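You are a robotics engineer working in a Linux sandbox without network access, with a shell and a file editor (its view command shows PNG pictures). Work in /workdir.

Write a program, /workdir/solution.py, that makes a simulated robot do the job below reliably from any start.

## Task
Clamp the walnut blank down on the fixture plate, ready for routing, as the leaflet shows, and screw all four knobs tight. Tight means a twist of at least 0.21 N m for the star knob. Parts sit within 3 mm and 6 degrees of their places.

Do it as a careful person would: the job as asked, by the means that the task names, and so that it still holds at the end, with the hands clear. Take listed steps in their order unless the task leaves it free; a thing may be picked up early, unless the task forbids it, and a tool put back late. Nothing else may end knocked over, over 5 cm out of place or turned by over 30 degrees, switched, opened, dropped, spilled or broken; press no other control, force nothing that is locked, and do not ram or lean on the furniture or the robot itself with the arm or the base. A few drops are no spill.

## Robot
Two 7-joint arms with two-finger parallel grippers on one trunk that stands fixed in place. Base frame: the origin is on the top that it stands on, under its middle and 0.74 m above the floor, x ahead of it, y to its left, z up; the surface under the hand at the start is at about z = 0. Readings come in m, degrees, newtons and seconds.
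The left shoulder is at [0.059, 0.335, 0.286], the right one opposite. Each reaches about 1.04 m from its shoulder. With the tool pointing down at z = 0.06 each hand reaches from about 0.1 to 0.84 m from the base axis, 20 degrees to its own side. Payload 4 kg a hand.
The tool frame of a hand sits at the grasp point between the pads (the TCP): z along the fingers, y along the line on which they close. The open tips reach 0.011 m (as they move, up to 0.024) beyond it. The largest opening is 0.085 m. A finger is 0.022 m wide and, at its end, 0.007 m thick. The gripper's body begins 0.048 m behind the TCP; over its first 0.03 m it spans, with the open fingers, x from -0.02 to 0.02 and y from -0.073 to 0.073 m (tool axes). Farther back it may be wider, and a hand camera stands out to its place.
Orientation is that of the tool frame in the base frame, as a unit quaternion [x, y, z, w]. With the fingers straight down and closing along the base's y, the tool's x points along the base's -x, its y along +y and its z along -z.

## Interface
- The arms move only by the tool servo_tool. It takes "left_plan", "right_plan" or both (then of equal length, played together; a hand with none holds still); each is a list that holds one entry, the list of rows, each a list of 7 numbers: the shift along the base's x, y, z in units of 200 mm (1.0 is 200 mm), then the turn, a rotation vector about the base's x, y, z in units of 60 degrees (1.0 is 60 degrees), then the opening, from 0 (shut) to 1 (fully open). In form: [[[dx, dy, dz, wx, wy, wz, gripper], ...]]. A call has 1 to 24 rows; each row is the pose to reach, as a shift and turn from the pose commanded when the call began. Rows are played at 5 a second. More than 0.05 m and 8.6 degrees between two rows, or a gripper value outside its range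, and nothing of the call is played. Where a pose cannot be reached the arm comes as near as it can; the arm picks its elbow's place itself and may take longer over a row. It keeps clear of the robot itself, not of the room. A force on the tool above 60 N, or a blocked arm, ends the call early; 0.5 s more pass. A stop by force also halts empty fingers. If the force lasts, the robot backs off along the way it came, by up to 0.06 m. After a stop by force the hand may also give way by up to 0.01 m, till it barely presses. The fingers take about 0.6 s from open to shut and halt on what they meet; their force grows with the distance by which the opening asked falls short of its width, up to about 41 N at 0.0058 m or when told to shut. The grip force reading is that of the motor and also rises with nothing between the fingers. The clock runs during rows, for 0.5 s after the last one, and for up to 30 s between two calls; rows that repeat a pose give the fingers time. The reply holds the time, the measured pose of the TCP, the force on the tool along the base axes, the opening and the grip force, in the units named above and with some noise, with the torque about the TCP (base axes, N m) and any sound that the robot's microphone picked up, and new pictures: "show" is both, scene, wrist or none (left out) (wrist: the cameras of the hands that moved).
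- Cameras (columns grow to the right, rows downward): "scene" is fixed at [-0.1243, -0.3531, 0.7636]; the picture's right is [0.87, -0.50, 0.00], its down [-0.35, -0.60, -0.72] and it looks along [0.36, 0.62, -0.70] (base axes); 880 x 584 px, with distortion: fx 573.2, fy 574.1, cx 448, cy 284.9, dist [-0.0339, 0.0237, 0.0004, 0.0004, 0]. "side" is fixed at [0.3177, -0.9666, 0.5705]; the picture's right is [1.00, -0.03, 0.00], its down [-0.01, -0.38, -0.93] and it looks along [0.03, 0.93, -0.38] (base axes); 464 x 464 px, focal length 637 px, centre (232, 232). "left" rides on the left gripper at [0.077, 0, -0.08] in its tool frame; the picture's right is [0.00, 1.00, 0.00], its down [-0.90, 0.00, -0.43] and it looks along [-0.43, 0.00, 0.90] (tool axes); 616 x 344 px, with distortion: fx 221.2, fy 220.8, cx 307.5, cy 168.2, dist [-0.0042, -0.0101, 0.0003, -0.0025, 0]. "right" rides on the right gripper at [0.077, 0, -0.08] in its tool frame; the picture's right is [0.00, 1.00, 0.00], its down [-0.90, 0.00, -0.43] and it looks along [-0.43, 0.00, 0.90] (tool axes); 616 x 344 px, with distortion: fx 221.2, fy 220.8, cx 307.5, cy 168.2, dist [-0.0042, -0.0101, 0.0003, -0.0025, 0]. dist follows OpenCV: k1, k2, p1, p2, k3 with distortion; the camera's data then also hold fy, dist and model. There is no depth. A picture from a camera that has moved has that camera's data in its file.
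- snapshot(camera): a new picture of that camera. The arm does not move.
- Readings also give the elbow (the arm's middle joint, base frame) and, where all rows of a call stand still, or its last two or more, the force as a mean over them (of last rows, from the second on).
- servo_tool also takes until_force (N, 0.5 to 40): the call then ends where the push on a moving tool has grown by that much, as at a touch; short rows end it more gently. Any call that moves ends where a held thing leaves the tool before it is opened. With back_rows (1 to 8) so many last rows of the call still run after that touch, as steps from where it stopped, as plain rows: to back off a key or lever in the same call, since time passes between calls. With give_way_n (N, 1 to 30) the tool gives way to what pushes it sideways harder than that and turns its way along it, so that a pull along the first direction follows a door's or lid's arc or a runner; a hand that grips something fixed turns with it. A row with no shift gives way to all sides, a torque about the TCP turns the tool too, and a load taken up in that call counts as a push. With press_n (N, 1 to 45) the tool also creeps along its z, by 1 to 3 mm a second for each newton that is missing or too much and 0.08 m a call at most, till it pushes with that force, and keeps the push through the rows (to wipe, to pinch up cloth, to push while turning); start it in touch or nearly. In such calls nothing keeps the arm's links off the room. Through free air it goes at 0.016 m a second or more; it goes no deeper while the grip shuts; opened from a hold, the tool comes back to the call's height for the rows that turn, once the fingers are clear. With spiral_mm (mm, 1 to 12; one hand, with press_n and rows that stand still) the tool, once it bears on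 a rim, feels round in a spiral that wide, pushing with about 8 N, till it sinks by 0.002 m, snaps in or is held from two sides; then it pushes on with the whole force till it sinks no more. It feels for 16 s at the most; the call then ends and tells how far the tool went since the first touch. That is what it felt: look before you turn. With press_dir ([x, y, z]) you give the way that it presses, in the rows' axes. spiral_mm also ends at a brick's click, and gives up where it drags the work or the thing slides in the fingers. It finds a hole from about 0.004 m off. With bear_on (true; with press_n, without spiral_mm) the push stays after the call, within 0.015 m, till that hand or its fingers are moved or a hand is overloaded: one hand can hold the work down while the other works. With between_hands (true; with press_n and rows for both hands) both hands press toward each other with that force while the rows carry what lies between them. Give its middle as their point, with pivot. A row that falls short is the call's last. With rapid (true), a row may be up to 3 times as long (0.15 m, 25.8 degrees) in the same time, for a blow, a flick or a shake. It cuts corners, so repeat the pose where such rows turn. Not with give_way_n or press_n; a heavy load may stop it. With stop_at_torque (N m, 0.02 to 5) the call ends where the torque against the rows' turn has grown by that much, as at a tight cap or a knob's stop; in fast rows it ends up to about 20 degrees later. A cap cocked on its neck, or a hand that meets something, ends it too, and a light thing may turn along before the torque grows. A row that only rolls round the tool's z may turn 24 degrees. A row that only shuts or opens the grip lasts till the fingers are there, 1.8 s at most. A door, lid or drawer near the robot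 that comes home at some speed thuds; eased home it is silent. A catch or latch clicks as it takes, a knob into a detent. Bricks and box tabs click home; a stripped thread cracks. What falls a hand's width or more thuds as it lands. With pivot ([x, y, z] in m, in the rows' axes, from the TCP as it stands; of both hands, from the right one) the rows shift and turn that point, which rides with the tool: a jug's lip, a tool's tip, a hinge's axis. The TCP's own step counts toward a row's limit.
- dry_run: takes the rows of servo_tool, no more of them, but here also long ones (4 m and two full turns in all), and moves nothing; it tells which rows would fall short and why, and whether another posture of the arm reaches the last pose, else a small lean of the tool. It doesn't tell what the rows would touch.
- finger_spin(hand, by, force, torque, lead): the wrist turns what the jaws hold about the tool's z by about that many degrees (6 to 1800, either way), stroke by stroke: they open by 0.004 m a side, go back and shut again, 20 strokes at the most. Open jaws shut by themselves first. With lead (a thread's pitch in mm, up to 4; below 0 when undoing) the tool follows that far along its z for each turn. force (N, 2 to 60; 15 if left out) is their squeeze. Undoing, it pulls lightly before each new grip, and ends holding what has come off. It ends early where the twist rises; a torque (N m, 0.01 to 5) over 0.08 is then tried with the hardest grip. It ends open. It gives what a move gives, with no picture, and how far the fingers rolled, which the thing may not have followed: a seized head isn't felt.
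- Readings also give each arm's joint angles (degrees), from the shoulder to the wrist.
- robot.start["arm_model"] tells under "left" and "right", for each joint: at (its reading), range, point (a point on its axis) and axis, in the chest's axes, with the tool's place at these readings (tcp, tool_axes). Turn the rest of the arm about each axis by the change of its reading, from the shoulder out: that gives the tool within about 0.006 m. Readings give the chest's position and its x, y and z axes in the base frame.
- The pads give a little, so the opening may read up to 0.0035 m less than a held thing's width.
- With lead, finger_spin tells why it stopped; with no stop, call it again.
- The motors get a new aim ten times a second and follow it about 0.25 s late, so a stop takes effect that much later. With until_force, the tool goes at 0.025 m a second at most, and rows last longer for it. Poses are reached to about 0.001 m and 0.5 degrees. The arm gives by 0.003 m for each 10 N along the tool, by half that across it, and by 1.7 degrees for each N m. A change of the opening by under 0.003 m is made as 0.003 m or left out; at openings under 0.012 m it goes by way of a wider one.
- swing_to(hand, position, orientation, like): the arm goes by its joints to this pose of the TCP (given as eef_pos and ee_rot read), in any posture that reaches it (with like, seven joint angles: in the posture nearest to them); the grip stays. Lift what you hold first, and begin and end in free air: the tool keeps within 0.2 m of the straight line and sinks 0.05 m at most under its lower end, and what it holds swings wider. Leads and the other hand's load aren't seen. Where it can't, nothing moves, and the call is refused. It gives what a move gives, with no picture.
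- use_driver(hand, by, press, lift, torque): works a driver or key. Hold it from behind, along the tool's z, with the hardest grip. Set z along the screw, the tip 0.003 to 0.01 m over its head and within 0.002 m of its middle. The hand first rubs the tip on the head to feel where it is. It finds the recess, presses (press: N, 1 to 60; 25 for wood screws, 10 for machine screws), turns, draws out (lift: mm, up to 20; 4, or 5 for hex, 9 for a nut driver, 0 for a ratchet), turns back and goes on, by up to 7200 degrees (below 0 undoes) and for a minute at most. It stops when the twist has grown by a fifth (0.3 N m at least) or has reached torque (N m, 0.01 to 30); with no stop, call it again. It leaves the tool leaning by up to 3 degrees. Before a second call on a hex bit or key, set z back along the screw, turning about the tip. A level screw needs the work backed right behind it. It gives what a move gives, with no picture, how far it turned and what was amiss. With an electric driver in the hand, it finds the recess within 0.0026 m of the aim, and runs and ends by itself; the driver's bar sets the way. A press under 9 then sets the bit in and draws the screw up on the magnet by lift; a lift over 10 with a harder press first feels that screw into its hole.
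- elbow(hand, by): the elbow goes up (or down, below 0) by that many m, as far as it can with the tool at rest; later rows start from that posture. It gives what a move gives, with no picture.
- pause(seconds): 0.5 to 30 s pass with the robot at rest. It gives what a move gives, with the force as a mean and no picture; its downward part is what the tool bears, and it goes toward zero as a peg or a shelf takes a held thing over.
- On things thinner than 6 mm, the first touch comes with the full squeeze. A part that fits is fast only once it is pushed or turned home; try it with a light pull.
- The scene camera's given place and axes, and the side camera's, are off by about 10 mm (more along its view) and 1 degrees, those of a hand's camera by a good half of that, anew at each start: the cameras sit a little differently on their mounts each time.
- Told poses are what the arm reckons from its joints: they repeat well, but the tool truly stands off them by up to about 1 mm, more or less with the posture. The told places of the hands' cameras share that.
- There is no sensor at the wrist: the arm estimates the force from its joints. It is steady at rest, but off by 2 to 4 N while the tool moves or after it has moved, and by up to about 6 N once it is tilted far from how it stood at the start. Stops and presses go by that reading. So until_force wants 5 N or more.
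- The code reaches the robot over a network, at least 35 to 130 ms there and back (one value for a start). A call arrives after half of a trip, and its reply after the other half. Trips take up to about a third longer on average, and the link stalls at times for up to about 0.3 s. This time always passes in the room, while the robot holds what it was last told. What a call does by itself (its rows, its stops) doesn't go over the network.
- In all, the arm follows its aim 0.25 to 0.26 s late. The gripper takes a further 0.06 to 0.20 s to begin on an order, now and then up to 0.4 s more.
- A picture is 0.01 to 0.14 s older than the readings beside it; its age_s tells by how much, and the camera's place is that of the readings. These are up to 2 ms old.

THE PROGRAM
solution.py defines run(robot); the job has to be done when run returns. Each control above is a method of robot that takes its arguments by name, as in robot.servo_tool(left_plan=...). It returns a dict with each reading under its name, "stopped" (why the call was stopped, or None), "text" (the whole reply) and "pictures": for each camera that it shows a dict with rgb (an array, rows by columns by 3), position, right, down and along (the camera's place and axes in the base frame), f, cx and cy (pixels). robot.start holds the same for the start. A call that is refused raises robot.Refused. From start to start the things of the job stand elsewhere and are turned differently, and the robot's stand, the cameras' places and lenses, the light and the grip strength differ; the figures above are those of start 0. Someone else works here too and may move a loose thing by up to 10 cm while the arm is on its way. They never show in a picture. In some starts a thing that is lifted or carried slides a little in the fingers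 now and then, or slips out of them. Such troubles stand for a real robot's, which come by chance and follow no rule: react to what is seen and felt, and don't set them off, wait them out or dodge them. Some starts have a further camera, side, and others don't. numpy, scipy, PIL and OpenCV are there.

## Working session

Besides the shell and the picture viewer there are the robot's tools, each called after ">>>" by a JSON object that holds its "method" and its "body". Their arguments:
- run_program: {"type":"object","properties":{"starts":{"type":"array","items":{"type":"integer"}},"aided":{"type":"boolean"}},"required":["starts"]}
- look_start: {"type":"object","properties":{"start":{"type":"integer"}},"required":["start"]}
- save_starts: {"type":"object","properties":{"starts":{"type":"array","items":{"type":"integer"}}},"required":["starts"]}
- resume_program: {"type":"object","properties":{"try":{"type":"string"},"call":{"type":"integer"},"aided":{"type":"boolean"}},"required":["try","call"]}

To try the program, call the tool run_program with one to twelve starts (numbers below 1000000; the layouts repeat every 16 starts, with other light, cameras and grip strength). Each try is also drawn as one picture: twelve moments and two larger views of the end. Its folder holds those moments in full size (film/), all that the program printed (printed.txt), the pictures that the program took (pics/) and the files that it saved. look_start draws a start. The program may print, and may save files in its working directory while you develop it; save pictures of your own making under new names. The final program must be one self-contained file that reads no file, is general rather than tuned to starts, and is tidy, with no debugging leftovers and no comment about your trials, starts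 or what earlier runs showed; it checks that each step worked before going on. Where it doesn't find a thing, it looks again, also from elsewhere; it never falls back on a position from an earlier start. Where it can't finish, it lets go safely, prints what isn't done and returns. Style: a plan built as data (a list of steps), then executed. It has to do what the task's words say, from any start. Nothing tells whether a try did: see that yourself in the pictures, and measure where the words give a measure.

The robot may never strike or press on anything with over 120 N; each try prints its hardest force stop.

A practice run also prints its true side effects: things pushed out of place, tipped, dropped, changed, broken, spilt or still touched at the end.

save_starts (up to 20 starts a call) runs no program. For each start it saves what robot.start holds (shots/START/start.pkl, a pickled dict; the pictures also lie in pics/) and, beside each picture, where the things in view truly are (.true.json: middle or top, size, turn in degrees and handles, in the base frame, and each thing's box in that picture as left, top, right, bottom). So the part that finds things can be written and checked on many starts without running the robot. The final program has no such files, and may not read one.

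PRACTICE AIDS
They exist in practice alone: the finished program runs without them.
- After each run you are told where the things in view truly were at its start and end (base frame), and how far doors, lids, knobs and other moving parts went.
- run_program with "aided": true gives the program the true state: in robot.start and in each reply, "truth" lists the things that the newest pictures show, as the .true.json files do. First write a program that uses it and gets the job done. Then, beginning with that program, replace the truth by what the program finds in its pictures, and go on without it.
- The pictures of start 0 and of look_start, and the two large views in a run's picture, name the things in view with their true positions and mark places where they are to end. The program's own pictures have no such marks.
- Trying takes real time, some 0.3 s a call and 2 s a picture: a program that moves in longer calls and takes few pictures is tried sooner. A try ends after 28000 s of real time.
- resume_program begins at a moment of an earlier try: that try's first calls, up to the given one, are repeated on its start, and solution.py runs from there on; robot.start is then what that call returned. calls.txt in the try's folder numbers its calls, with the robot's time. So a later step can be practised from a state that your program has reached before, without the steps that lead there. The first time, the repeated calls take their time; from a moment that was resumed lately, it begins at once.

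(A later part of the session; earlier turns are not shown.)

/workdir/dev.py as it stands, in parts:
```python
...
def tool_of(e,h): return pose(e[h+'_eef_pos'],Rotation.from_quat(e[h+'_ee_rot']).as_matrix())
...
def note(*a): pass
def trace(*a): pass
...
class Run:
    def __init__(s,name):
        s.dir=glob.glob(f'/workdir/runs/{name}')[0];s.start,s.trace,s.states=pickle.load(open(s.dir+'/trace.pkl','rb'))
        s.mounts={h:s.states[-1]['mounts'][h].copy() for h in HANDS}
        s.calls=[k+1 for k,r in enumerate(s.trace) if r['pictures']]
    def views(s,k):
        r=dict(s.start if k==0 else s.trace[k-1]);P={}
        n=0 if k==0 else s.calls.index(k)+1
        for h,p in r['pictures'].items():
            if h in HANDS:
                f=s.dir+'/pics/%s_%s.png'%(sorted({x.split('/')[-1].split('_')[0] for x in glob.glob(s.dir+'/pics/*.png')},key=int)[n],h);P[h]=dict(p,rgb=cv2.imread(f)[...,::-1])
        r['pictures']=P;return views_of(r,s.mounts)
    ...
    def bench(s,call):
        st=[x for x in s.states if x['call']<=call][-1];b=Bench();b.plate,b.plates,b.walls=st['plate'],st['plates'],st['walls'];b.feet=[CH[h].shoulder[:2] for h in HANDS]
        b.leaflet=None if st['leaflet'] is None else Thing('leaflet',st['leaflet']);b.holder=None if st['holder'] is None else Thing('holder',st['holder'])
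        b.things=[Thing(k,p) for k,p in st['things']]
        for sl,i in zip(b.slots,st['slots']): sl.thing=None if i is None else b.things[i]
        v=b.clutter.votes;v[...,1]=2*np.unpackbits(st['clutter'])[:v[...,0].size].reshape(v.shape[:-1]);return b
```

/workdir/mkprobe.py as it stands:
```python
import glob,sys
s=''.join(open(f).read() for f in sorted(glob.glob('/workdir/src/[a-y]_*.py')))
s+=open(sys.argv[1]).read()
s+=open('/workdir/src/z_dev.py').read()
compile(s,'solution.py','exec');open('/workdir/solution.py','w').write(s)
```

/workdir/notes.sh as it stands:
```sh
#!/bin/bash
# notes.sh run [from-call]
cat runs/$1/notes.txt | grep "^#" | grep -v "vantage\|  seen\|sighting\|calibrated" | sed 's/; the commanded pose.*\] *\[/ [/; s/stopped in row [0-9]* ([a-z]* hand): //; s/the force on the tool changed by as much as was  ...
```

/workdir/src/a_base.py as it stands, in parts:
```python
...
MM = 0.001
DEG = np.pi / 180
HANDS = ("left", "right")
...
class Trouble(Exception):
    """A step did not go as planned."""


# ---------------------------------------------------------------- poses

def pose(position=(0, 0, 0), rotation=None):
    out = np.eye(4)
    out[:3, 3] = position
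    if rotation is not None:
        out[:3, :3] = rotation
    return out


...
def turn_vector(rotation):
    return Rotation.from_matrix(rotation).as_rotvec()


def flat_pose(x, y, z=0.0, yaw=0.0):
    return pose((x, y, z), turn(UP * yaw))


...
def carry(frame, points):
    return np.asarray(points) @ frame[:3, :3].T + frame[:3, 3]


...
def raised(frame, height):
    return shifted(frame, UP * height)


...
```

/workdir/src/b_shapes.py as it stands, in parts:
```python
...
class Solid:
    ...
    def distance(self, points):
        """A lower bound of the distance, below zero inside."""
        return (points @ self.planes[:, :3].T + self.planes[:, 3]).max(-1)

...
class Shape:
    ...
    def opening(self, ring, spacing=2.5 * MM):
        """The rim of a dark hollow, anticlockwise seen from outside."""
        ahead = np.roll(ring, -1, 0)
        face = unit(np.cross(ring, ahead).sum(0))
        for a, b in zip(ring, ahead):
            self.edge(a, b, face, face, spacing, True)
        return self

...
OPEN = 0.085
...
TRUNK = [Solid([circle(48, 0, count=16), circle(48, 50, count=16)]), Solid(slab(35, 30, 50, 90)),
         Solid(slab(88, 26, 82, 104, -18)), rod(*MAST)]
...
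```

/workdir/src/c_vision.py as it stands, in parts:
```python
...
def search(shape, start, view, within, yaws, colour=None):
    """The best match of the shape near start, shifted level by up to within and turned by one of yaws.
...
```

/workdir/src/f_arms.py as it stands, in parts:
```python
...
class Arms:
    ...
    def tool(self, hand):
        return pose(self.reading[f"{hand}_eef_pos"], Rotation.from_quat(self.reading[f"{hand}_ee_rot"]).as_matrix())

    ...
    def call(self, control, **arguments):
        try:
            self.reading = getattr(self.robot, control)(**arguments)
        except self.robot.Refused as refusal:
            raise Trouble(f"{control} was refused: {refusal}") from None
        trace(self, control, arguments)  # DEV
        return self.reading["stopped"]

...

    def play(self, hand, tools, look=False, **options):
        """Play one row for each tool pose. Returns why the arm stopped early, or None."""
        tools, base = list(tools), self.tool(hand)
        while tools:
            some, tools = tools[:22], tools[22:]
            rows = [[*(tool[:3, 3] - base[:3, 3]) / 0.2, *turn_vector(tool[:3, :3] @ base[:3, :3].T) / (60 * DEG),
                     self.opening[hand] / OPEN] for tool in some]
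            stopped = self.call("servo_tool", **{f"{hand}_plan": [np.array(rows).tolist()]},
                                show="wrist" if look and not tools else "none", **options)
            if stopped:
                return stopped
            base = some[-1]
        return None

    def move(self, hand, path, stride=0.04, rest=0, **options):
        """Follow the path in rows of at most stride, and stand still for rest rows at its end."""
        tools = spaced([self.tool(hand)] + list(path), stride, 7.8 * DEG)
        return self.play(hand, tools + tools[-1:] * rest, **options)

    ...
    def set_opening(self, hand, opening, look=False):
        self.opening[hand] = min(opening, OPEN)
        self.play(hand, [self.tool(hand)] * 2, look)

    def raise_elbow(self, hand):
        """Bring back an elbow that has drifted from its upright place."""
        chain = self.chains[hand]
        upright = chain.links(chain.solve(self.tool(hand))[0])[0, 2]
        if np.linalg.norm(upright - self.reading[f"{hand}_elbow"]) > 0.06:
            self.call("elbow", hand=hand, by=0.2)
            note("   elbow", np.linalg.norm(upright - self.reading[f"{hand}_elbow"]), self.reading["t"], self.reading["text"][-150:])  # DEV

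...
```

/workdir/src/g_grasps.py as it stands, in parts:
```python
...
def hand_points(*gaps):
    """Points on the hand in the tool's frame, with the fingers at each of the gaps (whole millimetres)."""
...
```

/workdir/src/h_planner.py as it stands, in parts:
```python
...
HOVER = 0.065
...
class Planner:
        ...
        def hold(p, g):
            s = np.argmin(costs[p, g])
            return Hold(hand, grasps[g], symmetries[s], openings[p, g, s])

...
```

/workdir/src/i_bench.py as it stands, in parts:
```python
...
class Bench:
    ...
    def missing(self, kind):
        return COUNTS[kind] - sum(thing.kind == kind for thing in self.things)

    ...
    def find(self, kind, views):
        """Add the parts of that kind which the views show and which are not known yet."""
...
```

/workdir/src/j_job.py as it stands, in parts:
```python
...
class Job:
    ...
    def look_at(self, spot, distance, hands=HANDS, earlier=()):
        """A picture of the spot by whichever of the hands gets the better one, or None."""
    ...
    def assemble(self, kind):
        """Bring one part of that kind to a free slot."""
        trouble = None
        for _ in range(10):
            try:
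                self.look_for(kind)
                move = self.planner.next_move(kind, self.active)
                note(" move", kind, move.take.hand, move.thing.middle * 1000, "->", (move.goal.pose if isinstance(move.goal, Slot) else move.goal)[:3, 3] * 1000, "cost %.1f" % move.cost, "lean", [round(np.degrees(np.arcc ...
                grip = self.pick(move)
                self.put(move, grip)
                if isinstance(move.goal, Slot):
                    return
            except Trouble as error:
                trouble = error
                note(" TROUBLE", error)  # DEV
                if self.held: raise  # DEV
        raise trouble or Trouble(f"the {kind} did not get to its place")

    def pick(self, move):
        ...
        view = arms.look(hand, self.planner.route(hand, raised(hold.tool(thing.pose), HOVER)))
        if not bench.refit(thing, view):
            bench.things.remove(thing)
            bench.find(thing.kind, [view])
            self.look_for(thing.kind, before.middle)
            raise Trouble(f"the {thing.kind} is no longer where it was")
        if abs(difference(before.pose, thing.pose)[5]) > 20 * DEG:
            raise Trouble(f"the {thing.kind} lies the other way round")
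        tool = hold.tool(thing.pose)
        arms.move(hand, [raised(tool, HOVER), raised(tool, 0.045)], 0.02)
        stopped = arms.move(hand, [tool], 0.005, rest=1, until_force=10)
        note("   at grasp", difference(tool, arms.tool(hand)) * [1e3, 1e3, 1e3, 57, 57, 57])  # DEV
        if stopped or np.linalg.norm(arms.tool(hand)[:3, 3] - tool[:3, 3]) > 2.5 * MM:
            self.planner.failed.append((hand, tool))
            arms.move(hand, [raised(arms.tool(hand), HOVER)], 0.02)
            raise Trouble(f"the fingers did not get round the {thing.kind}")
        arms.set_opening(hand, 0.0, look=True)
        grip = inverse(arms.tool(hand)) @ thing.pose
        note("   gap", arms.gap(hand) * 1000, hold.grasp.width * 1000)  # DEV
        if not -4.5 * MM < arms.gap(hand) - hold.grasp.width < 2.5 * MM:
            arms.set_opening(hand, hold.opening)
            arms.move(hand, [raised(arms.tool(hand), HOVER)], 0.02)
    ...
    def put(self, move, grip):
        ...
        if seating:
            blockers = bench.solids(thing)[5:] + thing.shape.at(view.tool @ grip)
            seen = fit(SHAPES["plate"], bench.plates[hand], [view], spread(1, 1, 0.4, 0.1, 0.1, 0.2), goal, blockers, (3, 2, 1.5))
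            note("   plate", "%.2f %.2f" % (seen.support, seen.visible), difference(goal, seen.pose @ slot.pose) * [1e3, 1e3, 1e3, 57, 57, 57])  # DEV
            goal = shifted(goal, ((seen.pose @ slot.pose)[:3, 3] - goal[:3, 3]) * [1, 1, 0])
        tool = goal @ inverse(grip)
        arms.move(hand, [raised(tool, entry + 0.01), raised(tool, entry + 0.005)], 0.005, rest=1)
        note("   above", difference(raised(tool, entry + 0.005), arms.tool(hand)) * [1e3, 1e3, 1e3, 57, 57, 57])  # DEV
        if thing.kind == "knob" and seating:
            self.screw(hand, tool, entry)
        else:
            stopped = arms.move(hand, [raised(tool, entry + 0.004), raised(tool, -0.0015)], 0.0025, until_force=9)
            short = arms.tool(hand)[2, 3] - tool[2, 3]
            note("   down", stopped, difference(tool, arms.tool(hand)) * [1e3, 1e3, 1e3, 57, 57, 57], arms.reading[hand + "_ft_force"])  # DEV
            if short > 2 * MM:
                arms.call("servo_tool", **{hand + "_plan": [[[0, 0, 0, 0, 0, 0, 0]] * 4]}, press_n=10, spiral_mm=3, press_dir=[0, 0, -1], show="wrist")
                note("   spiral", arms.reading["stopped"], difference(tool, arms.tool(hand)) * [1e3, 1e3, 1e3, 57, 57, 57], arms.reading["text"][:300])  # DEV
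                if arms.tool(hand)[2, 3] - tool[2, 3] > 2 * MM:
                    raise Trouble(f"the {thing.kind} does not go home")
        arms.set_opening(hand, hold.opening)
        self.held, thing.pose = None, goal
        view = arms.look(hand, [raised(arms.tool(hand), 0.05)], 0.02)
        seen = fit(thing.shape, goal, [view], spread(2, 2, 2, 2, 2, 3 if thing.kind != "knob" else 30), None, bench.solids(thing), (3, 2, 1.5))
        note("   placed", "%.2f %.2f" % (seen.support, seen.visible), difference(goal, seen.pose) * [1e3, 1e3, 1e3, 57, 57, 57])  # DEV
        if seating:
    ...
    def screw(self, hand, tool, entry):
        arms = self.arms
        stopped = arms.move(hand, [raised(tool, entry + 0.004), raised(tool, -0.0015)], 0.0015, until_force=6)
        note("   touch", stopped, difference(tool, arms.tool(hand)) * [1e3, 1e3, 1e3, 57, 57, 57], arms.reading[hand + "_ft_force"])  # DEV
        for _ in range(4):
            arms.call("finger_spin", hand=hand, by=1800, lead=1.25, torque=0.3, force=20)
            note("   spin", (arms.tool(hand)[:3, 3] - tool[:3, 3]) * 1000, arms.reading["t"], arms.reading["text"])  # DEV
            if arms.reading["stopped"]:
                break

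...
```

View /workdir/v/a.png

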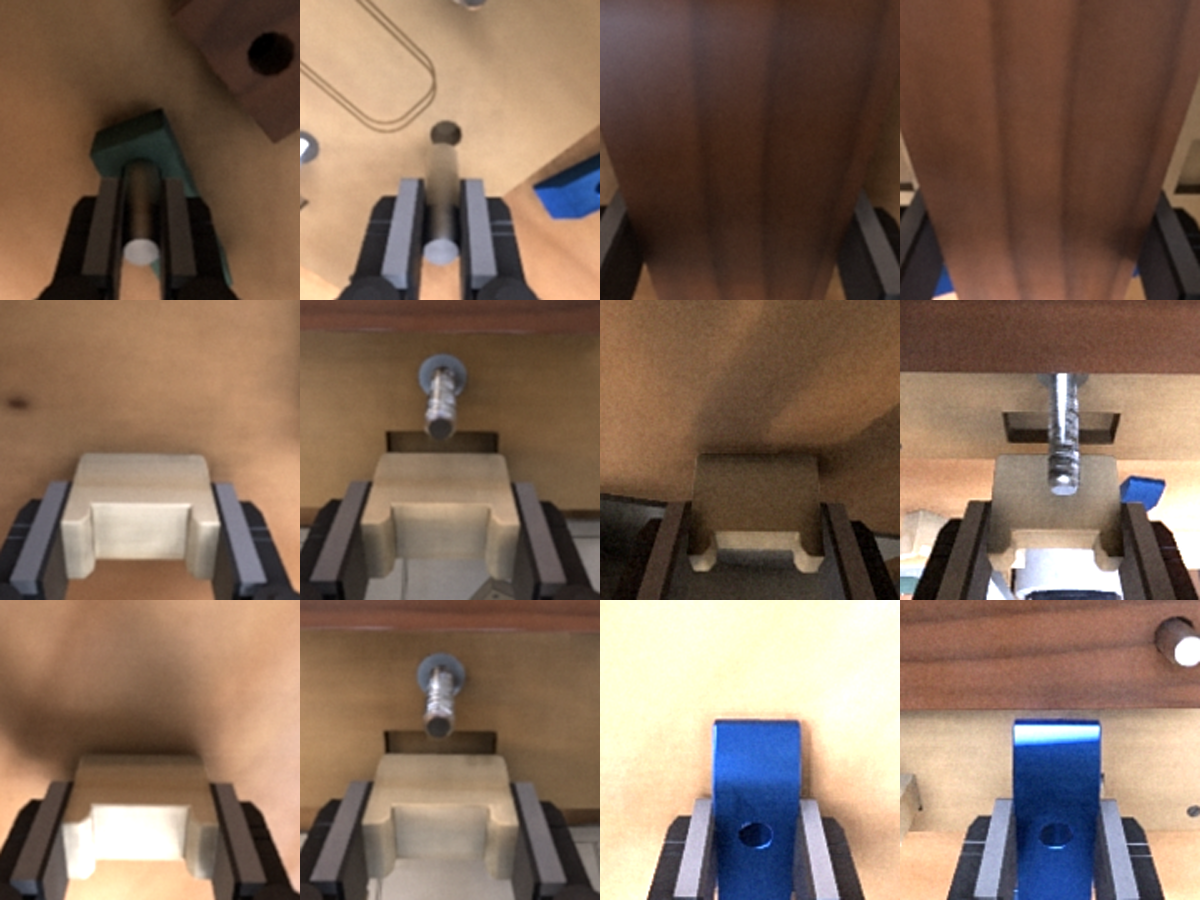

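```bash
cd /workdir && cat > ed.py <<'EOF'
def sub(f,a,b):
    f='/workdir/src/'+f; s=open(f).read(); assert s.count(a)==1,(f,a[:60],s.count(a)); open(f,'w').write(s.replace(a,b))
EOF
cat > t11.py <<'EOF'
from dev import *
R=Run('012_start1')
for k in (71,90,102,147):
  for h in HANDS:
    T=tool_of(R.trace[k-1],h)
    if T[2,3]<0.1:
        P=carry(T,hand_points(50));D=np.array([s.distance(P) for s in TRUNK]);i,j=np.unravel_index(np.argmin(D),D.shape)
        print(k,h,'trunk solid',i,'dist',D.min()*1000,'hand pt',hand_points(50)[j]*1000,D.min(1)*1000)
EOF
python3 t11.py; python3 - <<'EOF'
from ed import sub
sub('f_arms.py','''            if stopped:
                return stopped
''','''            if stopped and "held thing left" in stopped:
                raise Slipped("the part slipped out of the fingers")
            if stopped:
                return stopped
''')
sub('f_arms.py','''            rows = [[*(tool[:3, 3] - base[:3, 3]) / 0.2, *turn_vector(tool[:3, :3] @ base[:3, :3].T) / (60 * DEG),
                     self.opening[hand] / OPEN] for tool in some]
            stopped = self.call("servo_tool", **{f"{hand}_plan": [np.array(rows).tolist()]},
                                show="wrist" if look and not tools else "none", **options)
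''','''            stopped = self.call("servo_tool", show="wrist" if look and not tools else "none",
                                **self.rows(hand, some, base), **options)
''')
sub('f_arms.py','''    def play(self''','''    def rows(self, hand, tools, base):
        rows = [[*(tool[:3, 3] - base[:3, 3]) / 0.2, *turn_vector(tool[:3, :3] @ base[:3, :3].T) / (60 * DEG),
                 self.opening[hand] / OPEN] for tool in tools]
        return {f"{hand}_plan": [np.array(rows).tolist()]}

    def can_reach(self, hand, tool):
        return "fall short" not in self.robot.dry_run(**self.rows(hand, [tool], self.tool(hand)))["text"]

    def settle(self, hand, tool):
        """Work off what is left between the tool's reading and the pose."""
        for _ in range(3):
            if np.linalg.norm((self.tool(hand) - tool)[:2, 3]) > 0.35 * MM:
                self.play(hand, [tool] * 2)
                note("    settle", (self.tool(hand) - tool)[:3, 3] * 1000)  # DEV

    def play(self''')
sub('a_base.py','''    """A step did not go as planned."""
''','''    """A step did not go as planned."""


class Slipped(Trouble):
    """The held part has left the fingers."""
''')
sub('j_job.py','''                if self.held: raise  # DEV
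''','''                if isinstance(error, Slipped):  # DEV
                    thing, self.held = self.held, None; self.bench.things.remove(thing); hand = self.active; spot = self.arms.tool(hand)[:3, 3] * [1, 1, 0]; views = []  # DEV
                    self.arms.set_opening(hand, OPEN, look=True)  # DEV
                    for d in (0.28, 0.22, 0.22): views.append(self.look_at(spot, d, [hand], [v.tool for v in views if v]))  # DEV
                    self.bench.find(kind, [v for v in views if v])  # DEV
                    if self.bench.missing(kind):  # DEV
                        thing.pose = flat_pose(0.8, 1.1); self.bench.things.append(thing); [s for s in self.bench.slots if s.kind == kind and not s.thing][0].thing = thing; note(" SKIPPED"); return  # DEV
                if self.held: raise  # DEV
''')
sub('j_job.py','''        tool = hold.tool(thing.pose)
        arms.move(hand, [raised(tool, HOVER), raised(tool, 0.045)], 0.02)
''','''        tool = hold.tool(thing.pose)
        if not arms.can_reach(hand, tool):
            self.planner.failed += [(hand, tool)] * 4
            raise Trouble(f"the {hand} arm cannot get to the {thing.kind} that way")
        arms.move(hand, [raised(tool, HOVER), raised(tool, 0.045)], 0.02)
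''')
sub('j_job.py','''        if thing.kind == "knob" and seating:''','''        arms.settle(hand, raised(tool, entry + 0.005))
        if thing.kind == "knob" and seating:''')
sub('j_job.py','''            arms.call("finger_spin", hand=hand, by=1800, lead=1.25, torque=0.3, force=20)
            note("   spin", (arms.tool(hand)[:3, 3] - tool[:3, 3]) * 1000, arms.reading["t"], arms.reading["text"])  # DEV''','''            arms.call("finger_spin", hand=hand, by=1800, lead=1.25, torque=0.45, force=20)
            note("   spin", (arms.tool(hand)[:3, 3] - tool[:3, 3]) * 1000, arms.reading["t"], arms.reading["fingers rolled"], arms.reading["strokes"])  # DEV''')
sub('j_job.py',''', arms.reading["text"][:300])''',''')''')
sub('f_arms.py',''', self.reading["text"][-150:])''',''')''')
EOF
sed -i 's/s\/; the commanded pose.\*\\\] \*\\\[\/ \[\//s\/; the commanded pose[a-zA-Z ,\x27]*\/ \//' notes.sh; cat notes.sh | tail -1 | cut -c1-200
cat > p_short.py <<'EOF'

PLAN = PLAN[:-4] + PLAN[-1:]
EOF
python3 mkprobe.py p_short.py
```

```text
71 right trunk solid 1 dist 3.334925853210824 hand pt [-14.86 -57.46 -26.17] [ 7.67  3.33  6.9  19.03]
90 right trunk solid 0 dist 7.933345831105568 hand pt [11.   36.29  5.27] [ 7.93 11.76 17.78 27.91]
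102 right trunk solid 0 dist 27.025083671796477 hand pt [-14.86 -57.46 -26.17] [27.03 31.47 27.56 44.6 ]
147 left trunk solid 2 dist 25.183831322336133 hand pt [-47.5  22.  -94. ] [63.32 48.29 25.18 56.7 ]
cat runs/$1/notes.txt | grep "^#" | grep -v "vantage\|  seen\|sighting\|calibrated" | sed 's/; the commanded pose[a-zA-Z ,']*/ /; s/stopped in row [0-9]* ([a-z]* hand): //; s/the force on the tool cha
```

```bash
cd /workdir && cat > notes.py <<'EOF'
import sys,re,glob
# notes.py run [from [to]] [-g regex]
a=sys.argv[1:];pat=None
if '-g' in a: i=a.index('-g');pat=a[i+1];del a[i:i+2]
for d in sorted(glob.glob('/workdir/runs/'+a[0])):
    lo=int(a[1]) if len(a)>1 else 0;hi=int(a[2]) if len(a)>2 else 9999;print('==',d.split('/')[-1]);n=0
    for l in open(d+'/notes.txt'):
        if l[0]=='#': n=int(l[1:].split()[0])
        if not lo<=n<=hi: continue
        l=re.sub(r"; the commanded pose[a-zA-Z ,']*"," ",l.rstrip());l=re.sub(r"stopped in row \d+ \(\w+ hand\): ","",l)
        l=l.replace("the force on the tool changed by as much as was asked","touch").replace("it sank and bears again, or is held from two sides","sank").replace("(the readings are from after the stop)","")
        l=re.sub(r" +"," ",l).replace("[ ","[").replace(" ]","]").replace(" []","")
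        if pat and not re.search(pat,l): continue
        if not pat and re.search("vantage| seen |sighting|calibrated|call servo_tool (touch|sank)",l): continue
        print(l[:200])
EOF
rm notes.sh
```

```text
(no output)
```

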